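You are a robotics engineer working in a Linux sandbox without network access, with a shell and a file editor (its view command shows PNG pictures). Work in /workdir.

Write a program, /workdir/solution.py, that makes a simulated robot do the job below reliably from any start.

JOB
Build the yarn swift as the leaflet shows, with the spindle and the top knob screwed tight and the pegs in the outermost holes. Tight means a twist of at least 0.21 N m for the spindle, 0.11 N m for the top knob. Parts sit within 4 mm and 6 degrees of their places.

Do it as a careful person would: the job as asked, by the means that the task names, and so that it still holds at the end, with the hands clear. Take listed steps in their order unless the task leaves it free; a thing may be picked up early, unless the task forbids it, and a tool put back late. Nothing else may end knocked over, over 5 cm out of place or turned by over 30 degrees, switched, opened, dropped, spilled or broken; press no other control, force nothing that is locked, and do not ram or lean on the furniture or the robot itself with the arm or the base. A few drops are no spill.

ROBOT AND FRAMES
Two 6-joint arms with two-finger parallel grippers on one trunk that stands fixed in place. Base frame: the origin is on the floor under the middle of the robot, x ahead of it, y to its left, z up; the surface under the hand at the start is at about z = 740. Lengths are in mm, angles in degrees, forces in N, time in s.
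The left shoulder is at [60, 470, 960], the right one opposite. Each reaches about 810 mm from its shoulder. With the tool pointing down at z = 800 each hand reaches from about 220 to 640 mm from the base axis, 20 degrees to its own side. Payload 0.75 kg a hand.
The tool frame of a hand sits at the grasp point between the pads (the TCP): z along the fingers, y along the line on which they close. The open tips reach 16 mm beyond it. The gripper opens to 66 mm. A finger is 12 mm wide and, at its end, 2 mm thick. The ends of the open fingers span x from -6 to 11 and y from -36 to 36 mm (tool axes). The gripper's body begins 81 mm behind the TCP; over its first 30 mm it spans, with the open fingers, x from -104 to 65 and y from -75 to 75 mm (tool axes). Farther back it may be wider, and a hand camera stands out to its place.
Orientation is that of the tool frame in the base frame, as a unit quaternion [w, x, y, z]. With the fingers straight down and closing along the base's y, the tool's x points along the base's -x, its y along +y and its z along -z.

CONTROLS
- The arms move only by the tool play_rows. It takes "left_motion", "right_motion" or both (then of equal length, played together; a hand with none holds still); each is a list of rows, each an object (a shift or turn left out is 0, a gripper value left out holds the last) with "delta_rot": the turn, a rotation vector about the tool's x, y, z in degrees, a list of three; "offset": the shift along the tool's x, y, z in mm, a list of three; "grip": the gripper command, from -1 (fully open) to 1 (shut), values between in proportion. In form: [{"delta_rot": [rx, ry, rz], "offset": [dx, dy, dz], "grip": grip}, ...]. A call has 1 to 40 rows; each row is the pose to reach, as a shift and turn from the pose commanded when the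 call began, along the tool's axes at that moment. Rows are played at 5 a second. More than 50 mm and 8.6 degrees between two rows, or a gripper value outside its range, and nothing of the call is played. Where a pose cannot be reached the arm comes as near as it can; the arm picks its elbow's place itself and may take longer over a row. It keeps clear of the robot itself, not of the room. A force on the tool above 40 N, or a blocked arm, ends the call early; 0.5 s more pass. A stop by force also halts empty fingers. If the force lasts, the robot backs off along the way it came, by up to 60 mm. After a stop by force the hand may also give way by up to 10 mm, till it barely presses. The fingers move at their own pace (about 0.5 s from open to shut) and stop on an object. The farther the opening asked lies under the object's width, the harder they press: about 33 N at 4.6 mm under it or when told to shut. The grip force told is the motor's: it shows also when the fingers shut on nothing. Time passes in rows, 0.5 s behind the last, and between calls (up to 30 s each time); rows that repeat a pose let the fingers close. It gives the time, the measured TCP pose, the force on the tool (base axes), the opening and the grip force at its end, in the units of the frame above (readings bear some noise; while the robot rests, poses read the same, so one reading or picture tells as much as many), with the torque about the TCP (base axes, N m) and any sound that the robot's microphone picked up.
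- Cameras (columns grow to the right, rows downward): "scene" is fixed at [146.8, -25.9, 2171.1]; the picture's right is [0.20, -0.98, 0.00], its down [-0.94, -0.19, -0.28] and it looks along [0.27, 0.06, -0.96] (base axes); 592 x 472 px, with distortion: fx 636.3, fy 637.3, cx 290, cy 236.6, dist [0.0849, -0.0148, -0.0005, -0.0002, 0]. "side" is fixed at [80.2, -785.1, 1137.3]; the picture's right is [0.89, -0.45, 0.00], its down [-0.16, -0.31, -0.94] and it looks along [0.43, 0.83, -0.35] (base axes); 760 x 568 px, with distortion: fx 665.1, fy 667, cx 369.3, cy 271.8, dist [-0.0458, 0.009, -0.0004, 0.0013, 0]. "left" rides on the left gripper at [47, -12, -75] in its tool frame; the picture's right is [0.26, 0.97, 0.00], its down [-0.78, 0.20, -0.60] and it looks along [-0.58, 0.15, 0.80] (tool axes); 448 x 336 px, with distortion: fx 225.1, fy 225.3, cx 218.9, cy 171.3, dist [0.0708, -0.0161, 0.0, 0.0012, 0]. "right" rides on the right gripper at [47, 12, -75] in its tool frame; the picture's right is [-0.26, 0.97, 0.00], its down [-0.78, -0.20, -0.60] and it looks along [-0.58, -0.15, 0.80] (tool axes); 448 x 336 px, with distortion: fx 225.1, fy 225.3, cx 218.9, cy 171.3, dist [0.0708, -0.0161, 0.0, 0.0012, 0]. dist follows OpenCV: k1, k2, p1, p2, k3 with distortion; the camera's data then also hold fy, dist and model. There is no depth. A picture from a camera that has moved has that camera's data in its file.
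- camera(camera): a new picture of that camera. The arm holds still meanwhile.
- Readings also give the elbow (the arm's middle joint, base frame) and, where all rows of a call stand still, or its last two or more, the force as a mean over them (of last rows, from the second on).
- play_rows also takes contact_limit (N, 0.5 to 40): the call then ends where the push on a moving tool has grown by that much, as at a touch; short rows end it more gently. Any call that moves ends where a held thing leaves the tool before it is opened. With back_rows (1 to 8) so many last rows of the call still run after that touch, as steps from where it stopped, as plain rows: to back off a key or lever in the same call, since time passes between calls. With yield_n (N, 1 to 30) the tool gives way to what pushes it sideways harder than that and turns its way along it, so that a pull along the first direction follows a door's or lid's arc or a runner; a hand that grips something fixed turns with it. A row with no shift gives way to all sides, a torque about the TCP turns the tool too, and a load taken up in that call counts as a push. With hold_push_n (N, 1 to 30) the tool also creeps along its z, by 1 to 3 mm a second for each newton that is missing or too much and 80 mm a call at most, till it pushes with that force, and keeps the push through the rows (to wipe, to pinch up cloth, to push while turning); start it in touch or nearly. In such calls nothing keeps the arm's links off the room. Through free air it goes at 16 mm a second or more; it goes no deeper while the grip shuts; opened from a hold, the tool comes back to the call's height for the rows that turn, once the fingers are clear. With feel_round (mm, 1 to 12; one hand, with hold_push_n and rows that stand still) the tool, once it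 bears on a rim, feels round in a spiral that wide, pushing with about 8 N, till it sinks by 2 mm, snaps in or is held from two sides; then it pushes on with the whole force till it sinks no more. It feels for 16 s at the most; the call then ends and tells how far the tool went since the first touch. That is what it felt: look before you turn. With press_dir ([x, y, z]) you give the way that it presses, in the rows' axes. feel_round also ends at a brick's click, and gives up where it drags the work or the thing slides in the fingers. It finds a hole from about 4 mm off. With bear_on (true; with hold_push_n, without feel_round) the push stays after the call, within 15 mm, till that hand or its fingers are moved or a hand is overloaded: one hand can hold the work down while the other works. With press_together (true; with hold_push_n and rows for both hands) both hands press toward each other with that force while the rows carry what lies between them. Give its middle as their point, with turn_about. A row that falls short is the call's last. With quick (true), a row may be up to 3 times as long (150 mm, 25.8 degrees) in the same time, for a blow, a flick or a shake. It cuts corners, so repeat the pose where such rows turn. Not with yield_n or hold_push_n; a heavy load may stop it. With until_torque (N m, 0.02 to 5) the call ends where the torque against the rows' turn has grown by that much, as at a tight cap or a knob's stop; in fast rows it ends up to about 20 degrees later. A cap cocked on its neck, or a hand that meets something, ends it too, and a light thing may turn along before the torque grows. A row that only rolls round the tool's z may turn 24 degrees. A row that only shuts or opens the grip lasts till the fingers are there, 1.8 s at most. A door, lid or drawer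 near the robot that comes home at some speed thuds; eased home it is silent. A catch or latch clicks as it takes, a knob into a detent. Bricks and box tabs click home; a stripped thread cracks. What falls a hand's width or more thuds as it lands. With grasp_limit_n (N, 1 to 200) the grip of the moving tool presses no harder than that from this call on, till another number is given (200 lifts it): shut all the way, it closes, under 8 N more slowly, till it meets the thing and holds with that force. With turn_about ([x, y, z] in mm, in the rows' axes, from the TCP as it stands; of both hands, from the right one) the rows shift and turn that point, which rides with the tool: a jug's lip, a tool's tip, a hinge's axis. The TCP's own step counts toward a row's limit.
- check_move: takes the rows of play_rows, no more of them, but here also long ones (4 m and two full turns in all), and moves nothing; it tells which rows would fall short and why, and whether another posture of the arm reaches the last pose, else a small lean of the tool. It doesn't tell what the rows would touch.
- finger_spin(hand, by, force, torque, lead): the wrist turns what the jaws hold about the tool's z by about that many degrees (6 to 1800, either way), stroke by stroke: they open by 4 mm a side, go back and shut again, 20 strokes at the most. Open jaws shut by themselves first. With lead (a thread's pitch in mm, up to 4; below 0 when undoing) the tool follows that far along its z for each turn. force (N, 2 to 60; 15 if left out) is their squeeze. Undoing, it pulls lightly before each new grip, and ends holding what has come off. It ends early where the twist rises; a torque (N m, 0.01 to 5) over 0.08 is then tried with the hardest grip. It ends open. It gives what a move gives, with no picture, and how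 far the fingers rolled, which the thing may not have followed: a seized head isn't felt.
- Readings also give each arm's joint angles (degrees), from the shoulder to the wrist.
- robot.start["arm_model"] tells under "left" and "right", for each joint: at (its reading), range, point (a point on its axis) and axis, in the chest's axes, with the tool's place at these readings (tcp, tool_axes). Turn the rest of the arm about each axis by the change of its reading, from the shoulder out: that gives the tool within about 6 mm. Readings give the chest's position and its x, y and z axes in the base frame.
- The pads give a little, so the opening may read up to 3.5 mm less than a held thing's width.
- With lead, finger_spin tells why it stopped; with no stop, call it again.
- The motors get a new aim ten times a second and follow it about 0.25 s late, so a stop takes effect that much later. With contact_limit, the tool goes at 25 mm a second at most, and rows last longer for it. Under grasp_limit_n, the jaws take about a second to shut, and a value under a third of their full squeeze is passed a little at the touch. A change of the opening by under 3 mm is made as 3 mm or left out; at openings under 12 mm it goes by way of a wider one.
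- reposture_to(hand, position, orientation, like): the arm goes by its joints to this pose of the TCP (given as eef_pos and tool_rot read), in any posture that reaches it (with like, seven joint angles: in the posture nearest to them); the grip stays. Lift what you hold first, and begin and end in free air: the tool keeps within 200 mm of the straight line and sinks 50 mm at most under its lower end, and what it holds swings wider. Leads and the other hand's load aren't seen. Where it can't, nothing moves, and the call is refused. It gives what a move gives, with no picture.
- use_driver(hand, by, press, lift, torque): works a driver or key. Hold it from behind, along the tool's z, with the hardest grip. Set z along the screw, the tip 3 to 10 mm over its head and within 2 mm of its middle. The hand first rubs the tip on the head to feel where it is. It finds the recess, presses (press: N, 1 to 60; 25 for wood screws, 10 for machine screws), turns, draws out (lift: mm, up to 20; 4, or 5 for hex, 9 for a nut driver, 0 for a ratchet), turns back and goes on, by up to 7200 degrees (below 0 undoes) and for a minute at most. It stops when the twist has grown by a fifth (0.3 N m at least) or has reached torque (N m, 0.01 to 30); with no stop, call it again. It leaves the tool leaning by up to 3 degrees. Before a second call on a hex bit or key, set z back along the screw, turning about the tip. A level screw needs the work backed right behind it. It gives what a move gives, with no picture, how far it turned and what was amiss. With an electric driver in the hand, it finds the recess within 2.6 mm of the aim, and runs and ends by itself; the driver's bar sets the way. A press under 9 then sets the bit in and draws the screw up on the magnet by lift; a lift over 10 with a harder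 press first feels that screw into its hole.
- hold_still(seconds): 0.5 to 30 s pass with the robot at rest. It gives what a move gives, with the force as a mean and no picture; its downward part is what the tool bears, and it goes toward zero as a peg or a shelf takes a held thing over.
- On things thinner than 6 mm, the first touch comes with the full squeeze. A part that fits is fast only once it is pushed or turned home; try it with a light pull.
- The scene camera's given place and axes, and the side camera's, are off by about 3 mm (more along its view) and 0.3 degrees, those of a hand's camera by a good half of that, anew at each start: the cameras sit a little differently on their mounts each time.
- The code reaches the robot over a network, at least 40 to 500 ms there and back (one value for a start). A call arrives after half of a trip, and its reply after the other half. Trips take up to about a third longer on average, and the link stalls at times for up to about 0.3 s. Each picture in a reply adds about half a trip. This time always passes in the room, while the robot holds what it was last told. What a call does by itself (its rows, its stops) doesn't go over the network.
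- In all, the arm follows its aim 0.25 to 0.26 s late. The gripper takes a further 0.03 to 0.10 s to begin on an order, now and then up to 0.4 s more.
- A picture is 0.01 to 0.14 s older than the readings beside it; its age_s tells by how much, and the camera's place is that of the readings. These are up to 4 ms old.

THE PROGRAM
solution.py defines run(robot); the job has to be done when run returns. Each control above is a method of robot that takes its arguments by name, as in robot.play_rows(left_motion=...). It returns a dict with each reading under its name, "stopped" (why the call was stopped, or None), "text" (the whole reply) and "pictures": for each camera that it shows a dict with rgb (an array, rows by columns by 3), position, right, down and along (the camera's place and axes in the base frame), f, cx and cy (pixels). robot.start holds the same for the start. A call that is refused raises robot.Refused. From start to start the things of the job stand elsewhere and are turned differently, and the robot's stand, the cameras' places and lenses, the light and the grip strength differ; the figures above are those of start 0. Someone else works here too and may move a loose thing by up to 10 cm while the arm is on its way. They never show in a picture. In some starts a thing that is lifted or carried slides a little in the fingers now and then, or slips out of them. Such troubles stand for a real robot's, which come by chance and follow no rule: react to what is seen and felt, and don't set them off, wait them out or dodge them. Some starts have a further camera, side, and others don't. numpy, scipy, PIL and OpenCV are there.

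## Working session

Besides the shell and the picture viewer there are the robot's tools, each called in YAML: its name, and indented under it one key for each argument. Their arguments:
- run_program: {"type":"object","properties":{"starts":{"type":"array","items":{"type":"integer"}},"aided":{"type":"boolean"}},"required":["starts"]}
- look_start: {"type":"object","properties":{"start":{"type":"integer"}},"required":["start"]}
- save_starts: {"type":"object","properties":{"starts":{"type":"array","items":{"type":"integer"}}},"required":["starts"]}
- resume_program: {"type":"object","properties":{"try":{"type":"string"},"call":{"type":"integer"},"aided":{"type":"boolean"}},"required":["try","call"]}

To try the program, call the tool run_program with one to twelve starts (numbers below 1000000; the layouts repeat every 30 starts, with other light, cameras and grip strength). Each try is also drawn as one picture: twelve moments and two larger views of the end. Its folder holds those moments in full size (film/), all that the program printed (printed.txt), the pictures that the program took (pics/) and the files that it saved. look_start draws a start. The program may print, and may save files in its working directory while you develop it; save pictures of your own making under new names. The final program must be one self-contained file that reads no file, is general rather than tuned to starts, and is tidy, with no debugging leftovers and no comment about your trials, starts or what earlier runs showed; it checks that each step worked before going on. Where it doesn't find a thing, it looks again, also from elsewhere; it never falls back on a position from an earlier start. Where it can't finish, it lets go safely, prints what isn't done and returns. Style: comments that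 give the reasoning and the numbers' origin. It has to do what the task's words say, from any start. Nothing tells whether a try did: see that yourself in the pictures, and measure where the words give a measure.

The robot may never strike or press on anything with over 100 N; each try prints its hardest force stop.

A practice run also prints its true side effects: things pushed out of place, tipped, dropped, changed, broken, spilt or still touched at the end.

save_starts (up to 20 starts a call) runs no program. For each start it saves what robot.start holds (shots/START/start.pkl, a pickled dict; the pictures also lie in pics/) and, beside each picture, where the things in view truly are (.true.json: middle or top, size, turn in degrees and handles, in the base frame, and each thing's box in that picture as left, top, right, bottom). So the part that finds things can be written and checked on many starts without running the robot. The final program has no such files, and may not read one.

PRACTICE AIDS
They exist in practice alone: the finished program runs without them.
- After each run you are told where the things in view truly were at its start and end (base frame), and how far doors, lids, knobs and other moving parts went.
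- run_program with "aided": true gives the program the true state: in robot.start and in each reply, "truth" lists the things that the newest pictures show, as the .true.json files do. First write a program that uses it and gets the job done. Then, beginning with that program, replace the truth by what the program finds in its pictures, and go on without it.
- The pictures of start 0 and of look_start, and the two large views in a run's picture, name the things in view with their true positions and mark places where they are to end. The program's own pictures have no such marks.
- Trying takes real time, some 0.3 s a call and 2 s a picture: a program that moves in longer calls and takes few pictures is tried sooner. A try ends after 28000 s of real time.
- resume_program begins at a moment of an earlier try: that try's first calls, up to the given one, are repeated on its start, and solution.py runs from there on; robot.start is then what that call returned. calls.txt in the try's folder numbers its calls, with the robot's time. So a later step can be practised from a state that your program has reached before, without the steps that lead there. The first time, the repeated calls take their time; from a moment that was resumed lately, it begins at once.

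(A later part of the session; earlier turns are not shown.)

run_program:
  starts: [312,313,314,315,316,317,318,319,320,321,322,323]

```text
start 312: the program ran to its end; ended at 1465 s after 705 calls; force stops 0; side effects: none; picture: runs/056_start312/film.png
truly, at the start (base frame, mm): swift base bar middle [465.0, 46.0, 752.0], turned 79.0 degrees; swift foot bar middle [333.0, 187.0, 752.0], turned -85.0 degrees; spacer middle [428.0, 245.0, 750.0], turned -61.0 degrees; thick washer middle [515.0, -196.0, 744.0], turned -60.0 degrees; swift arm middle [273.0, -230.0, 749.0], turned -84.0 degrees; swift arm middle [251.0, 214.0, 749.0], turned -88.0 degrees; thick washer middle [542.0, 3.0, 744.0], turned -85.0 degrees; yarn peg middle [378.0, -219.0, 807.0], turned -78.0 degrees; yarn peg middle [388.0, -265.0, 807.0], turned -78.0 degrees; yarn peg middle [398.0, -312.0, 807.0], turned -78.0 degrees; yarn peg middle [408.0, -359.0, 807.0], turned -78.0 degrees; spindle middle [545.0, 366.0, 755.0], turned -81.0 degrees; top knob middle [558.0, 122.0, 752.0], turned -179.0 degrees; peg block middle [393.0, -289.0, 755.0], turned -78.0 degrees; spindle block middle [418.0, 340.0, 754.0], turned -90.0 degrees
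truly, at the end (base frame, mm): swift base bar middle [443.0, 140.0, 752.0], turned 82.0 degrees; swift foot bar middle [444.0, 141.0, 752.0], turned -8.0 degrees; spacer middle [443.0, 141.0, 796.0], turned -102.0 degrees; thick washer middle [443.0, 141.0, 836.0], turned -23.0 degrees; swift arm middle [443.0, 141.0, 823.0], turned 148.0 degrees; swift arm middle [443.0, 141.0, 823.0], turned 57.0 degrees; thick washer middle [444.0, 141.0, 810.0], turned 40.0 degrees; yarn peg middle [346.0, -12.0, 876.0], turned -62.0 degrees; yarn peg middle [289.0, 236.0, 876.0], turned -134.0 degrees; yarn peg middle [540.0, 294.0, 876.0], turned 134.0 degrees; yarn peg middle [597.0, 46.0, 876.0], turned 90.0 degrees; spindle middle [443.0, 140.0, 798.0], turned -25.0 degrees; top knob middle [443.0, 140.0, 853.0], turned 70.0 degrees; steel rod middle [486.0, -628.0, 836.0], turned -90.0 degrees; steel rod middle [486.0, -678.0, 836.0], turned -90.0 degrees; steel rod middle [486.0, -578.0, 836.0], turned -90.0 degrees
The swift is built.

start 313: the program ran to its end; ended at 1371 s after 729 calls; force stops 0; side effects: none; picture: runs/056_start313/film.png
truly, at the start (base frame, mm): swift base bar middle [498.0, 59.0, 752.0], turned -25.0 degrees; swift foot bar middle [346.0, 313.0, 752.0], turned -86.0 degrees; spacer middle [441.0, 314.0, 750.0], turned 158.0 degrees; thick washer middle [394.0, -110.0, 744.0], turned 86.0 degrees; swift arm middle [280.0, -220.0, 749.0], turned -90.0 degrees; swift arm middle [255.0, 199.0, 749.0], turned -88.0 degrees; thick washer middle [501.0, -103.0, 744.0], turned -140.0 degrees; yarn peg middle [345.0, -227.0, 807.0], turned -81.0 degrees; yarn peg middle [353.0, -275.0, 807.0], turned -81.0 degrees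; yarn peg middle [361.0, -322.0, 807.0], turned -81.0 degrees; yarn peg middle [368.0, -369.0, 807.0], turned -81.0 degrees; spindle middle [445.0, 228.0, 755.0], turned 146.0 degrees; top knob middle [674.0, 275.0, 752.0], turned -27.0 degrees; peg block middle [357.0, -298.0, 755.0], turned -81.0 degrees; spindle block middle [468.0, 390.0, 754.0], turned -90.0 degrees; steel rod middle [536.0, -528.0, 836.0], turned -90.0 degrees
truly, at the end (base frame, mm): swift base bar middle [444.0, 85.0, 752.0], turned 39.0 degrees; swift foot bar middle [444.0, 84.0, 752.0], turned -51.0 degrees; spacer middle [444.0, 84.0, 796.0], turned -170.0 degrees; thick washer middle [445.0, 84.0, 836.0], turned -107.0 degrees; swift arm middle [444.0, 84.0, 823.0], turned 90.0 degrees; swift arm middle [444.0, 84.0, 823.0], turned 179.0 degrees; thick washer middle [444.0, 84.0, 810.0], turned -73.0 degrees; yarn peg middle [445.0, -97.0, 876.0], turned -75.0 degrees; yarn peg middle [263.0, 86.0, 876.0], turned -149.0 degrees; yarn peg middle [625.0, 82.0, 876.0], turned 134.0 degrees; yarn peg middle [443.0, 265.0, 876.0], turned 105.0 degrees; spindle middle [444.0, 85.0, 798.0], turned 134.0 degrees; top knob middle [444.0, 85.0, 853.0], turned -74.0 degrees; cork brake ring middle [328.0, -680.0, 744.0], turned -90.0 degrees; yarn guide post middle [458.0, -690.0, 808.0], turned -90.0 degrees; cork brake ring middle [358.0, -600.0, 744.0], turned -90.0 degrees
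The swift is built.

start 314: the program ran to its end; ended at 891 s after 358 calls; force stops 0; side effects: none; picture: runs/056_start314/film.png
truly, at the start (base frame, mm): swift base bar middle [447.0, 10.0, 752.0], turned 81.0 degrees; swift foot bar middle [362.0, 363.0, 752.0], turned 93.0 degrees; spacer middle [544.0, 177.0, 750.0], turned -22.0 degrees; thick washer middle [368.0, -287.0, 744.0], turned 44.0 degrees; swift arm middle [271.0, -216.0, 749.0], turned -88.0 degrees; swift arm middle [270.0, 250.0, 749.0], turned -97.0 degrees; thick washer middle [532.0, -76.0, 744.0], turned 16.0 degrees; yarn peg middle [550.0, -234.0, 807.0], turned -120.0 degrees; yarn peg middle [526.0, -275.0, 807.0], turned -120.0 degrees; yarn peg middle [502.0, -317.0, 807.0], turned -120.0 degrees; yarn peg middle [478.0, -358.0, 807.0], turned -120.0 degrees; spindle middle [454.0, 194.0, 755.0], turned -7.0 degrees; top knob middle [555.0, 340.0, 752.0], turned -82.0 degrees; peg block middle [514.0, -296.0, 755.0], turned -120.0 degrees; steel rod middle [536.0, -528.0, 836.0], turned -90.0 degrees; cork brake ring middle [328.0, -520.0, 744.0], turned -90.0 degrees
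truly, at the end (base frame, mm): swift base bar middle [413.0, 73.0, 752.0], turned -151.0 degrees; swift foot bar middle [413.0, 73.0, 752.0], turned -61.0 degrees; spacer middle [412.0, 73.0, 796.0], turned -24.0 degrees; thick washer middle [368.0, -287.0, 744.0], turned 44.0 degrees; swift arm middle [413.0, 73.0, 823.0], turned -121.0 degrees; swift arm middle [413.0, 73.0, 823.0], turned -31.0 degrees; thick washer middle [412.0, 73.0, 810.0], turned 31.0 degrees; yarn peg middle [550.0, -234.0, 807.0], turned -120.0 degrees; yarn peg middle [526.0, -275.0, 807.0], turned -120.0 degrees; yarn peg middle [502.0, -317.0, 807.0], turned -120.0 degrees; yarn peg middle [478.0, -358.0, 807.0], turned -120.0 degrees; spindle middle [413.0, 73.0, 798.0], turned 171.0 degrees; top knob middle [555.0, 340.0, 752.0], turned -82.0 degrees; cork brake ring middle [328.0, -680.0, 744.0], turned -90.0 degrees; cork brake ring middle [358.0, -600.0, 744.0], turned -90.0 degrees; yarn guide post middle [458.0, -690.0, 808.0], turned -90.0 degrees
Stopped because no hand can take the washer to its place. Not done: fit the washer, fit the knob, fit the peg, fit the peg, fit the peg, fit the peg.

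start 315: the program ran to its end; ended at 1487 s after 781 calls; force stops 0; side effects: none; picture: runs/056_start315/film.png
truly, at the start (base frame, mm): swift base bar middle [617.0, -213.0, 752.0], turned 102.0 degrees; swift foot bar middle [368.0, 196.0, 752.0], turned -90.0 degrees; spacer middle [589.0, 325.0, 750.0], turned 110.0 degrees; thick washer middle [256.0, -235.0, 744.0], turned -127.0 degrees; swift arm middle [386.0, -215.0, 749.0], turned -85.0 degrees; swift arm middle [286.0, 214.0, 749.0], turned -88.0 degrees; thick washer middle [652.0, 123.0, 744.0], turned 170.0 degrees; yarn peg middle [491.0, -124.0, 807.0], turned -78.0 degrees; yarn peg middle [501.0, -171.0, 807.0], turned -78.0 degrees; yarn peg middle [511.0, -218.0, 807.0], turned -78.0 degrees; yarn peg middle [520.0, -265.0, 807.0], turned -78.0 degrees; spindle middle [491.0, 244.0, 755.0], turned 108.0 degrees; top knob middle [547.0, 9.0, 752.0], turned 156.0 degrees; peg block middle [506.0, -194.0, 755.0], turned -78.0 degrees; cork brake ring middle [328.0, -520.0, 744.0], turned -90.0 degrees; steel rod middle [536.0, -528.0, 836.0], turned -90.0 degrees
truly, at the end (base frame, mm): swift base bar middle [480.0, 162.0, 752.0], turned 73.0 degrees; swift foot bar middle [480.0, 162.0, 752.0], turned -16.0 degrees; spacer middle [480.0, 161.0, 796.0], turned 133.0 degrees; thick washer middle [480.0, 162.0, 836.0], turned -43.0 degrees; swift arm middle [480.0, 162.0, 823.0], turned 144.0 degrees; swift arm middle [480.0, 162.0, 823.0], turned 54.0 degrees; thick washer middle [480.0, 162.0, 810.0], turned 120.0 degrees; yarn peg middle [372.0, 16.0, 876.0], turned -66.0 degrees; yarn peg middle [333.0, 267.0, 876.0], turned -139.0 degrees; yarn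 peg middle [587.0, 307.0, 876.0], turned 112.0 degrees; yarn peg middle [627.0, 56.0, 876.0], turned 66.0 degrees; spindle middle [480.0, 162.0, 798.0], turned 175.0 degrees; top knob middle [480.0, 162.0, 853.0], turned -5.0 degrees; cork brake ring middle [328.0, -680.0, 744.0], turned -90.0 degrees; cork brake ring middle [358.0, -600.0, 744.0], turned -90.0 degrees; yarn guide post middle [458.0, -690.0, 808.0], turned -90.0 degrees
The swift is built.

start 316: the program ran to its end; ended at 1348 s after 710 calls; force stops 0; side effects: none; picture: runs/056_start316/film.png
truly, at the start (base frame, mm): swift base bar middle [480.0, -35.0, 752.0], turned 144.0 degrees; swift foot bar middle [366.0, 300.0, 752.0], turned -92.0 degrees; spacer middle [627.0, 130.0, 750.0], turned -64.0 degrees; thick washer middle [645.0, -223.0, 744.0], turned -17.0 degrees; swift arm middle [307.0, -151.0, 749.0], turned -90.0 degrees; swift arm middle [273.0, 271.0, 749.0], turned -97.0 degrees; thick washer middle [536.0, 197.0, 744.0], turned -104.0 degrees; yarn peg middle [433.0, -185.0, 807.0], turned -107.0 degrees; yarn peg middle [419.0, -231.0, 807.0], turned -107.0 degrees; yarn peg middle [405.0, -277.0, 807.0], turned -107.0 degrees; yarn peg middle [391.0, -323.0, 807.0], turned -107.0 degrees; spindle middle [507.0, 303.0, 755.0], turned 169.0 degrees; top knob middle [607.0, 243.0, 752.0], turned 42.0 degrees; peg block middle [412.0, -254.0, 755.0], turned -107.0 degrees; cork brake ring middle [328.0, -470.0, 744.0], turned -90.0 degrees; steel rod middle [536.0, -478.0, 836.0], turned -90.0 degrees
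truly, at the end (base frame, mm): swift base bar middle [438.0, 115.0, 752.0], turned 74.0 degrees; swift foot bar middle [438.0, 115.0, 752.0], turned -16.0 degrees; spacer middle [439.0, 116.0, 796.0], turned -79.0 degrees; thick washer middle [438.0, 116.0, 836.0], turned -158.0 degrees; swift arm middle [439.0, 115.0, 823.0], turned -137.0 degrees; swift arm middle [439.0, 116.0, 823.0], turned 133.0 degrees; thick washer middle [439.0, 116.0, 810.0], turned 63.0 degrees; yarn peg middle [307.0, -9.0, 876.0], turned -92.0 degrees; yarn peg middle [564.0, -16.0, 876.0], turned 10.0 degrees; yarn peg middle [570.0, 239.0, 876.0], turned 101.0 degrees; yarn peg middle [314.0, 247.0, 876.0], turned 133.0 degrees; spindle middle [438.0, 115.0, 798.0], turned 176.0 degrees; top knob middle [438.0, 115.0, 853.0], turned 15.0 degrees; cork brake ring middle [328.0, -630.0, 744.0], turned -90.0 degrees; yarn guide post middle [458.0, -640.0, 808.0], turned -90.0 degrees; cork brake ring middle [358.0, -550.0, 744.0], turned -90.0 degrees
The swift is built.

start 317: the program ran to its end; ended at 327 s after 116 calls; force stops 0; side effects: none; picture: runs/056_start317/film.png
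truly, at the start (base frame, mm): swift base bar middle [362.0, 187.0, 752.0], turned 48.0 degrees; swift foot bar middle [298.0, 471.0, 752.0], turned -78.0 degrees; spacer middle [601.0, 361.0, 750.0], turned 60.0 degrees; thick washer middle [415.0, -111.0, 744.0], turned -70.0 degrees; swift arm middle [567.0, -85.0, 749.0], turned -89.0 degrees; swift arm middle [215.0, 315.0, 749.0], turned -91.0 degrees; thick washer middle [587.0, 540.0, 744.0], turned 54.0 degrees; yarn peg middle [268.0, -81.0, 807.0], turned -105.0 degrees; yarn peg middle [255.0, -128.0, 807.0], turned -105.0 degrees; yarn peg middle [242.0, -174.0, 807.0], turned -105.0 degrees; yarn peg middle [230.0, -220.0, 807.0], turned -105.0 degrees; spindle middle [541.0, 232.0, 755.0], turned -68.0 degrees; top knob middle [449.0, 335.0, 752.0], turned 37.0 degrees; peg block middle [249.0, -151.0, 755.0], turned -105.0 degrees; spindle block middle [418.0, 540.0, 754.0], turned -90.0 degrees; steel rod middle [486.0, -378.0, 836.0], turned -90.0 degrees
truly, at the end (base frame, mm): swift base bar middle [418.0, 111.0, 752.0], turned -149.0 degrees; swift foot bar middle [419.0, 111.0, 752.0], turned 121.0 degrees; spacer middle [601.0, 361.0, 750.0], turned 60.0 degrees; thick washer middle [415.0, -111.0, 744.0], turned -70.0 degrees; swift arm middle [567.0, -85.0, 749.0], turned -89.0 degrees; swift arm middle [215.0, 315.0, 749.0], turned -91.0 degrees; thick washer middle [587.0, 540.0, 744.0], turned 54.0 degrees; yarn peg middle [268.0, -81.0, 807.0], turned -105.0 degrees; yarn peg middle [255.0, -128.0, 807.0], turned -105.0 degrees; yarn peg middle [242.0, -174.0, 807.0], turned -105.0 degrees; yarn peg middle [230.0, -220.0, 807.0], turned -105.0 degrees; spindle middle [541.0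, 232.0, 755.0], turned -68.0 degrees; top knob middle [449.0, 335.0, 752.0], turned 37.0 degrees; yarn guide post middle [408.0, -540.0, 808.0], turned -90.0 degrees; cork brake ring middle [278.0, -530.0, 744.0], turned -90.0 degrees; lazy kate base middle [401.0, -750.0, 761.0], turned -90.0 degrees
Stopped because no hand can take the spindle to its place. Not done: fit the spindle, fit the spacer, fit the washer, fit the dark arm, fit the light arm, fit the washer, fit the knob, fit the peg, fit the peg, fit the peg, fit the peg.

start 318: the program ran to its end; ended at 1369 s after 772 calls; force stops 0; side effects: none; picture: runs/056_start318/film.png
truly, at the start (base frame, mm): swift base bar middle [566.0, -97.0, 752.0], turned -102.0 degrees; swift foot bar middle [388.0, 284.0, 752.0], turned -102.0 degrees; spacer middle [572.0, 231.0, 750.0], turned -38.0 degrees; thick washer middle [562.0, 115.0, 744.0], turned 157.0 degrees; swift arm middle [284.0, -77.0, 749.0], turned 87.0 degrees; swift arm middle [247.0, 379.0, 749.0], turned 89.0 degrees; thick washer middle [433.0, 39.0, 744.0], turned 158.0 degrees; yarn peg middle [461.0, -78.0, 807.0], turned -90.0 degrees; yarn peg middle [461.0, -126.0, 807.0], turned -90.0 degrees; yarn peg middle [461.0, -174.0, 807.0], turned -90.0 degrees; yarn peg middle [461.0, -222.0, 807.0], turned -90.0 degrees; spindle middle [600.0, 401.0, 755.0], turned -159.0 degrees; top knob middle [405.0, 104.0, 752.0], turned 107.0 degrees; peg block middle [461.0, -150.0, 755.0], turned -90.0 degrees; spindle block middle [468.0, 490.0, 754.0], turned -90.0 degrees; leaflet middle [770.0, 131.0, 873.0], turned -86.0 degrees
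truly, at the end (base frame, mm): swift base bar middle [442.0, 171.0, 752.0], turned -111.0 degrees; swift foot bar middle [442.0, 171.0, 752.0], turned -21.0 degrees; spacer middle [441.0, 171.0, 796.0], turned -31.0 degrees; thick washer middle [441.0, 171.0, 810.0], turned -84.0 degrees; swift arm middle [441.0, 171.0, 823.0], turned -107.0 degrees; swift arm middle [441.0, 171.0, 823.0], turned 163.0 degrees; thick washer middle [442.0, 171.0, 836.0], turned -87.0 degrees; yarn peg middle [389.0, -2.0, 876.0], turned -76.0 degrees; yarn peg middle [269.0, 226.0, 876.0], turned -166.0 degrees; yarn peg middle [493.0, 345.0, 876.0], turned 106.0 degrees; yarn peg middle [615.0, 120.0, 876.0], turned 39.0 degrees; spindle middle [442.0, 171.0, 798.0], turned 6.0 degrees; top knob middle [442.0, 171.0, 853.0], turned 91.0 degrees; cork brake ring middle [328.0, -580.0, 744.0], turned -90.0 degrees; yarn guide post middle [458.0, -590.0, 808.0], turned -90.0 degrees; cork brake ring middle [358.0, -500.0, 744.0], turned -90.0 degrees
The swift is built.

start 319: the program ran to its end; ended at 122 s after 37 calls; force stops 0; side effects: none; picture: runs/056_start319/film.png
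truly, at the start (base frame, mm): swift base bar middle [531.0, -159.0, 752.0], turned -168.0 degrees; swift foot bar middle [351.0, 60.0, 752.0], turned 90.0 degrees; spacer middle [604.0, 319.0, 750.0], turned 8.0 degrees; thick washer middle [708.0, -255.0, 744.0], turned -89.0 degrees; swift arm middle [266.0, -265.0, 749.0], turned 96.0 degrees; swift arm middle [262.0, 204.0, 749.0], turned 82.0 degrees; thick washer middle [535.0, 29.0, 744.0], turned 12.0 degrees; yarn peg middle [424.0, -261.0, 807.0], turned -69.0 degrees; yarn peg middle [441.0, -306.0, 807.0], turned -69.0 degrees; yarn peg middle [459.0, -350.0, 807.0], turned -69.0 degrees; yarn peg middle [476.0, -395.0, 807.0], turned -69.0 degrees; spindle middle [509.0, 265.0, 755.0], turned -101.0 degrees; top knob middle [569.0, 181.0, 752.0], turned 23.0 degrees; peg block middle [450.0, -328.0, 755.0], turned -69.0 degrees; steel rod middle [536.0, -528.0, 836.0], turned -90.0 degrees; cork brake ring middle [328.0, -520.0, 744.0], turned -90.0 degrees
truly, at the end (base frame, mm): swift base bar middle [531.0, -159.0, 752.0], turned -168.0 degrees; swift foot bar middle [351.0, 60.0, 752.0], turned 90.0 degrees; spacer middle [604.0, 319.0, 750.0], turned 8.0 degrees; thick washer middle [708.0, -255.0, 744.0], turned -89.0 degrees; swift arm middle [266.0, -265.0, 749.0], turned 96.0 degrees; swift arm middle [262.0, 204.0, 749.0], turned 82.0 degrees; thick washer middle [535.0, 29.0, 744.0], turned 12.0 degrees; yarn peg middle [424.0, -261.0, 807.0], turned -69.0 degrees; yarn peg middle [441.0, -306.0, 807.0], turned -69.0 degrees; yarn peg middle [459.0, -350.0, 807.0], turned -69.0 degrees; yarn peg middle [476.0, -395.0, 807.0], turned -69.0 degrees; spindle middle [509.0, 265.0,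 755.0], turned -101.0 degrees; top knob middle [569.0, 181.0, 752.0], turned 23.0 degrees; cork brake ring middle [328.0, -680.0, 744.0], turned -90.0 degrees; cork brake ring middle [358.0, -600.0, 744.0], turned -90.0 degrees; yarn guide post middle [458.0, -690.0, 808.0], turned -90.0 degrees
Stopped because there is no room for the swift. Not done: fit the base bar, fit the foot bar, fit the spindle, fit the spacer, fit the washer, fit the dark arm, fit the light arm, fit the washer, fit the knob, fit the peg, fit the peg, fit the peg, fit the peg.

start 320: the program ran to its end; ended at 1741 s after 842 calls; force stops 0; side effects: none; picture: runs/056_start320/film.png
truly, at the start (base frame, mm): swift base bar middle [598.0, 135.0, 752.0], turned -55.0 degrees; swift foot bar middle [419.0, 403.0, 752.0], turned -85.0 degrees; spacer middle [781.0, 437.0, 750.0], turned -116.0 degrees; thick washer middle [543.0, -58.0, 744.0], turned -123.0 degrees; swift arm middle [313.0, -95.0, 749.0], turned -95.0 degrees; swift arm middle [329.0, 422.0, 749.0], turned -91.0 degrees; thick washer middle [456.0, 188.0, 744.0], turned 76.0 degrees; yarn peg middle [403.0, -39.0, 807.0], turned -81.0 degrees; yarn peg middle [410.0, -86.0, 807.0], turned -81.0 degrees; yarn peg middle [418.0, -133.0, 807.0], turned -81.0 degrees; yarn peg middle [425.0, -181.0, 807.0], turned -81.0 degrees; spindle middle [556.0, 380.0, 755.0], turned 153.0 degrees; top knob middle [466.0, 105.0, 752.0], turned -152.0 degrees; peg block middle [414.0, -110.0, 755.0], turned -81.0 degrees; cork brake ring middle [378.0, -370.0, 744.0], turned -90.0 degrees
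truly, at the end (base frame, mm): swift base bar middle [479.0, 217.0, 752.0], turned 27.0 degrees; swift foot bar middle [479.0, 217.0, 752.0], turned -63.0 degrees; spacer middle [480.0, 217.0, 796.0], turned -55.0 degrees; thick washer middle [479.0, 217.0, 836.0], turned 140.0 degrees; swift arm middle [479.0, 217.0, 823.0], turned -114.0 degrees; swift arm middle [480.0, 217.0, 823.0], turned 156.0 degrees; thick washer middle [479.0, 217.0, 810.0], turned -39.0 degrees; yarn peg middle [405.0, 52.0, 876.0], turned -84.0 degrees; yarn peg middle [645.0, 143.0, 876.0], turned -114.0 degrees; yarn peg middle [314.0, 291.0, 876.0], turned -147.0 degrees; yarn peg middle [554.0, 382.0, 876.0], turned 144.0 degrees; spindle middle [479.0, 217.0, 798.0], turned 179.0 degrees; top knob middle [479.0, 217.0, 853.0], turned 153.0 degrees; cork brake ring middle [378.0, -530.0, 744.0], turned -90.0 degrees; yarn guide post middle [508.0, -540.0, 808.0], turned -90.0 degrees; cork brake ring middle [408.0, -450.0, 744.0], turned -90.0 degrees
The swift is built.

start 321: the program ran to its end; ended at 1469 s after 703 calls; force stops 0; side effects: none; picture: runs/056_start321/film.png
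truly, at the start (base frame, mm): swift base bar middle [484.0, 14.0, 752.0], turned -176.0 degrees; swift foot bar middle [357.0, 198.0, 752.0], turned -90.0 degrees; spacer middle [344.0, 383.0, 750.0], turned 93.0 degrees; thick washer middle [518.0, -158.0, 744.0], turned 39.0 degrees; swift arm middle [289.0, -262.0, 749.0], turned 95.0 degrees; swift arm middle [281.0, 216.0, 749.0], turned -90.0 degrees; thick washer middle [516.0, 309.0, 744.0], turned 89.0 degrees; yarn peg middle [445.0, -210.0, 807.0], turned -115.0 degrees; yarn peg middle [425.0, -253.0, 807.0], turned -115.0 degrees; yarn peg middle [405.0, -297.0, 807.0], turned -115.0 degrees; yarn peg middle [385.0, -341.0, 807.0], turned -115.0 degrees; spindle middle [507.0, 165.0, 755.0], turned 137.0 degrees; top knob middle [584.0, 256.0, 752.0], turned -75.0 degrees; peg block middle [415.0, -275.0, 755.0], turned -115.0 degrees; spindle block middle [468.0, 390.0, 754.0], turned -90.0 degrees
truly, at the end (base frame, mm): swift base bar middle [467.0, 125.0, 752.0], turned 85.0 degrees; swift foot bar middle [467.0, 125.0, 752.0], turned -4.0 degrees; spacer middle [467.0, 125.0, 796.0], turned 90.0 degrees; thick washer middle [467.0, 125.0, 836.0], turned 180.0 degrees; swift arm middle [467.0, 125.0, 823.0], turned -100.0 degrees; swift arm middle [467.0, 125.0, 823.0], turned 169.0 degrees; thick washer middle [467.0, 125.0, 810.0], turned -152.0 degrees; yarn peg middle [434.0, -52.0, 876.0], turned -100.0 degrees; yarn peg middle [290.0, 162.0, 876.0], turned -177.0 degrees; yarn peg middle [500.0, 303.0, 876.0], turned 94.0 degrees; yarn peg middle [645.0, 89.0, 876.0], turned 79.0 degrees; spindle middle [467.0, 125.0, 798.0], turned -7.0 degrees; top knob middle [467.0, 125.0, 853.0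], turned -71.0 degrees; cork brake ring middle [328.0, -680.0, 744.0], turned -90.0 degrees; cork brake ring middle [358.0, -600.0, 744.0], turned -90.0 degrees; yarn guide post middle [458.0, -690.0, 808.0], turned -90.0 degrees
The swift is built.

start 322: the program ran to its end; ended at 1422 s after 822 calls; force stops 0; side effects: none; picture: runs/056_start322/film.png
truly, at the start (base frame, mm): swift base bar middle [551.0, 21.0, 752.0], turned 9.0 degrees; swift foot bar middle [503.0, 232.0, 752.0], turned -170.0 degrees; spacer middle [628.0, 319.0, 750.0], turned -20.0 degrees; thick washer middle [599.0, -94.0, 744.0], turned -171.0 degrees; swift arm middle [355.0, -138.0, 749.0], turned -89.0 degrees; swift arm middle [312.0, 292.0, 749.0], turned -89.0 degrees; thick washer middle [435.0, -119.0, 744.0], turned 169.0 degrees; yarn peg middle [546.0, -163.0, 807.0], turned -88.0 degrees; yarn peg middle [548.0, -211.0, 807.0], turned -88.0 degrees; yarn peg middle [549.0, -259.0, 807.0], turned -88.0 degrees; yarn peg middle [551.0, -307.0, 807.0], turned -88.0 degrees; spindle middle [539.0, 495.0, 755.0], turned 165.0 degrees; top knob middle [467.0, 355.0, 752.0], turned 17.0 degrees; cork brake ring middle [378.0, -630.0, 744.0], turned -90.0 degrees; yarn guide post middle [508.0, -640.0, 808.0], turned -90.0 degrees; cork brake ring middle [408.0, -550.0, 744.0], turned -90.0 degrees
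truly, at the end (base frame, mm): swift base bar middle [508.0, 133.0, 752.0], turned -2.0 degrees; swift foot bar middle [509.0, 132.0, 752.0], turned 88.0 degrees; spacer middle [509.0, 132.0, 796.0], turned -40.0 degrees; thick washer middle [508.0, 133.0, 810.0], turned -4.0 degrees; swift arm middle [508.0, 133.0, 823.0], turned 84.0 degrees; swift arm middle [508.0, 133.0, 823.0], turned 173.0 degrees; thick washer middle [508.0, 133.0, 836.0], turned -19.0 degrees; yarn peg middle [489.0, -47.0, 876.0], turned -80.0 degrees; yarn peg middle [328.0, 154.0, 876.0], turned -128.0 degrees; yarn peg middle [527.0, 313.0, 876.0], turned 143.0 degrees; yarn peg middle [688.0, 111.0, 876.0], turned 116.0 degrees; spindle middle [508.0, 133.0, 798.0], turned 15.0 degrees; top knob middle [508.0, 133.0, 853.0], turned 64.0 degrees; cork brake ring middle [378.0, -630.0, 744.0], turned -90.0 degrees; cork brake ring middle [408.0, -550.0, 744.0], turned -90.0 degrees; yarn guide post middle [508.0, -640.0, 808.0], turned -90.0 degrees
The swift is built.

start 323: the program ran to its end; ended at 643 s after 256 calls; force stops 0; side effects: none; picture: runs/056_start323/film.png
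truly, at the start (base frame, mm): swift base bar middle [442.0, 4.0, 752.0], turned -14.0 degrees; swift foot bar middle [393.0, 302.0, 752.0], turned -83.0 degrees; spacer middle [486.0, 158.0, 750.0], turned 98.0 degrees; thick washer middle [543.0, -238.0, 744.0], turned 42.0 degrees; swift arm middle [249.0, -151.0, 749.0], turned -89.0 degrees; swift arm middle [291.0, 309.0, 749.0], turned -88.0 degrees; thick washer middle [510.0, 398.0, 744.0], turned -143.0 degrees; yarn peg middle [437.0, -147.0, 807.0], turned -103.0 degrees; yarn peg middle [426.0, -194.0, 807.0], turned -103.0 degrees; yarn peg middle [415.0, -240.0, 807.0], turned -103.0 degrees; yarn peg middle [404.0, -287.0, 807.0], turned -103.0 degrees; spindle middle [365.0, 576.0, 755.0], turned -29.0 degrees; top knob middle [555.0, 166.0, 752.0], turned 100.0 degrees; peg block middle [420.0, -217.0, 755.0], turned -103.0 degrees; cork brake ring middle [328.0, -420.0, 744.0], turned -90.0 degrees; steel rod middle [536.0, -428.0, 836.0], turned -90.0 degrees
truly, at the end (base frame, mm): swift base bar middle [394.0, 59.0, 752.0], turned 8.0 degrees; swift foot bar middle [394.0, 59.0, 752.0], turned -82.0 degrees; spacer middle [486.0, 158.0, 750.0], turned 98.0 degrees; thick washer middle [543.0, -238.0, 744.0], turned 42.0 degrees; swift arm middle [592.0, 378.0, 749.0], turned 60.0 degrees; swift arm middle [291.0, 309.0, 749.0], turned -88.0 degrees; thick washer middle [510.0, 398.0, 744.0], turned -143.0 degrees; yarn peg middle [437.0, -147.0, 807.0], turned -103.0 degrees; yarn peg middle [426.0, -194.0, 807.0], turned -103.0 degrees; yarn peg middle [415.0, -240.0, 807.0], turned -103.0 degrees; yarn peg middle [404.0, -287.0, 807.0], turned -103.0 degrees; spindle middle [378.0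, 37.0, 771.0], turned -162.0 degrees; top knob middle [555.0, 166.0, 752.0], turned 100.0 degrees; cork brake ring middle [328.0, -580.0, 744.0], turned -90.0 degrees; yarn guide post middle [458.0, -590.0, 808.0], turned -90.0 degrees; cork brake ring middle [358.0, -500.0, 744.0], turned -90.0 degrees
Stopped because no hand can take the spindle to its place. Not done: fit the spindle, fit the spacer, fit the washer, fit the dark arm, fit the light arm, fit the washer, fit the knob, fit the peg, fit the peg, fit the peg, fit the peg.
```

```bash
cd /workdir; for s in 314 317 319 323; do echo == $s; cat runs/056_start$s/printed.txt | tail -5; ls runs/056_start$s; done; nproc
```

```text
== 314
Stopped because no hand can take the washer to its place. Not done: fit the washer, fit the knob, fit the peg, fit the peg, fit the peg, fit the peg.
calls.txt
film
film.png
pics
printed.txt
solution.py
== 317
Stopped because no hand can take the spindle to its place. Not done: fit the spindle, fit the spacer, fit the washer, fit the dark arm, fit the light arm, fit the washer, fit the knob, fit the peg, fit the peg, fit the peg, fit the peg.
calls.txt
film
film.png
pics
printed.txt
solution.py
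== 319
Stopped because there is no room for the swift. Not done: fit the base bar, fit the foot bar, fit the spindle, fit the spacer, fit the washer, fit the dark arm, fit the light arm, fit the washer, fit the knob, fit the peg, fit the peg, fit the peg, fit the peg.
calls.txt
film
film.png
pics
printed.txt
solution.py
== 323
Stopped because no hand can take the spindle to its place. Not done: fit the spindle, fit the spacer, fit the washer, fit the dark arm, fit the light arm, fit the washer, fit the knob, fit the peg, fit the peg, fit the peg, fit the peg.
calls.txt
film
film.png
pics
printed.txt
solution.py
2
```

```bash
cd /workdir; ls -l --time-style=full-iso runs/056_start312/film.png runs/056_start323/film.png runs/056_start322/film.png final_v4.py solution.py; cp -r src src_v4; wc -l src/*.py; ls *.py | tr '\n' ' '
```

```text
-rw-r--r-- 1 agent agent  138332 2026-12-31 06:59:59.908356506 +0000 final_v4.py
-rw-r--r-- 1 agent agent 1419704 1970-01-01 00:00:00.000000000 +0000 runs/056_start312/film.png
-rw-r--r-- 1 agent agent 1261147 1970-01-01 00:00:00.000000000 +0000 runs/056_start322/film.png
-rw-r--r-- 1 agent agent 1243888 1970-01-01 00:00:00.000000000 +0000 runs/056_start323/film.png
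-rw-r--r-- 1 agent agent  138332 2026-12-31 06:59:59.526397789 +0000 solution.py
   216 src/a_geometry.py
   317 src/b_vision.py
   160 src/c_world.py
   192 src/d_arm.py
   169 src/e_cell.py
   345 src/f_survey.py
   210 src/g_grips.py
   391 src/h_hands.py
   317 src/i_fits.py
   294 src/j_job.py
  2611 total
ba.py build.py dev_log.py dev_resume.py devtools.py e1.py e2.py e3.py e4.py e5.py e6.py e7.py e8.py ed.py final.py final_v1.py final_v2.py final_v3.py final_v4.py fingfit.py fitter.py geo.py kfit.py kin.py lib.py lib0.py mc.py mcsum.py mont.py old_g_hands.py pnp.py replay.py shapes.py snap.py solution.py t1.py t10.py t11.py t12.py t13.py t14.py t15.py t16.py t17.py t18.py t19.py t2.py t20.py t21.py t22.py t23.py t24.py t25.py t26.py t27.py t28.py t29.py t3.py t30.py t31.py t32.py t33.py t34.py t35.py t36.py t37.py t38.py t39.py t4.py t40.py t41.py t42.py t43.py t44.py t45.py t46.py t47.py t48.py t49.py t5.py t50.py t51.py t52.py t53.py t54.py t55.py t56.py t57.py t58.py t59.py t6.py t60.py t61.py t7.py t8.py t9.py tr.py tw.py x1.py x10.py x2.py x3.py x4.py x5.py x6.py x7.py x8.py x9.py xlib.py 
```

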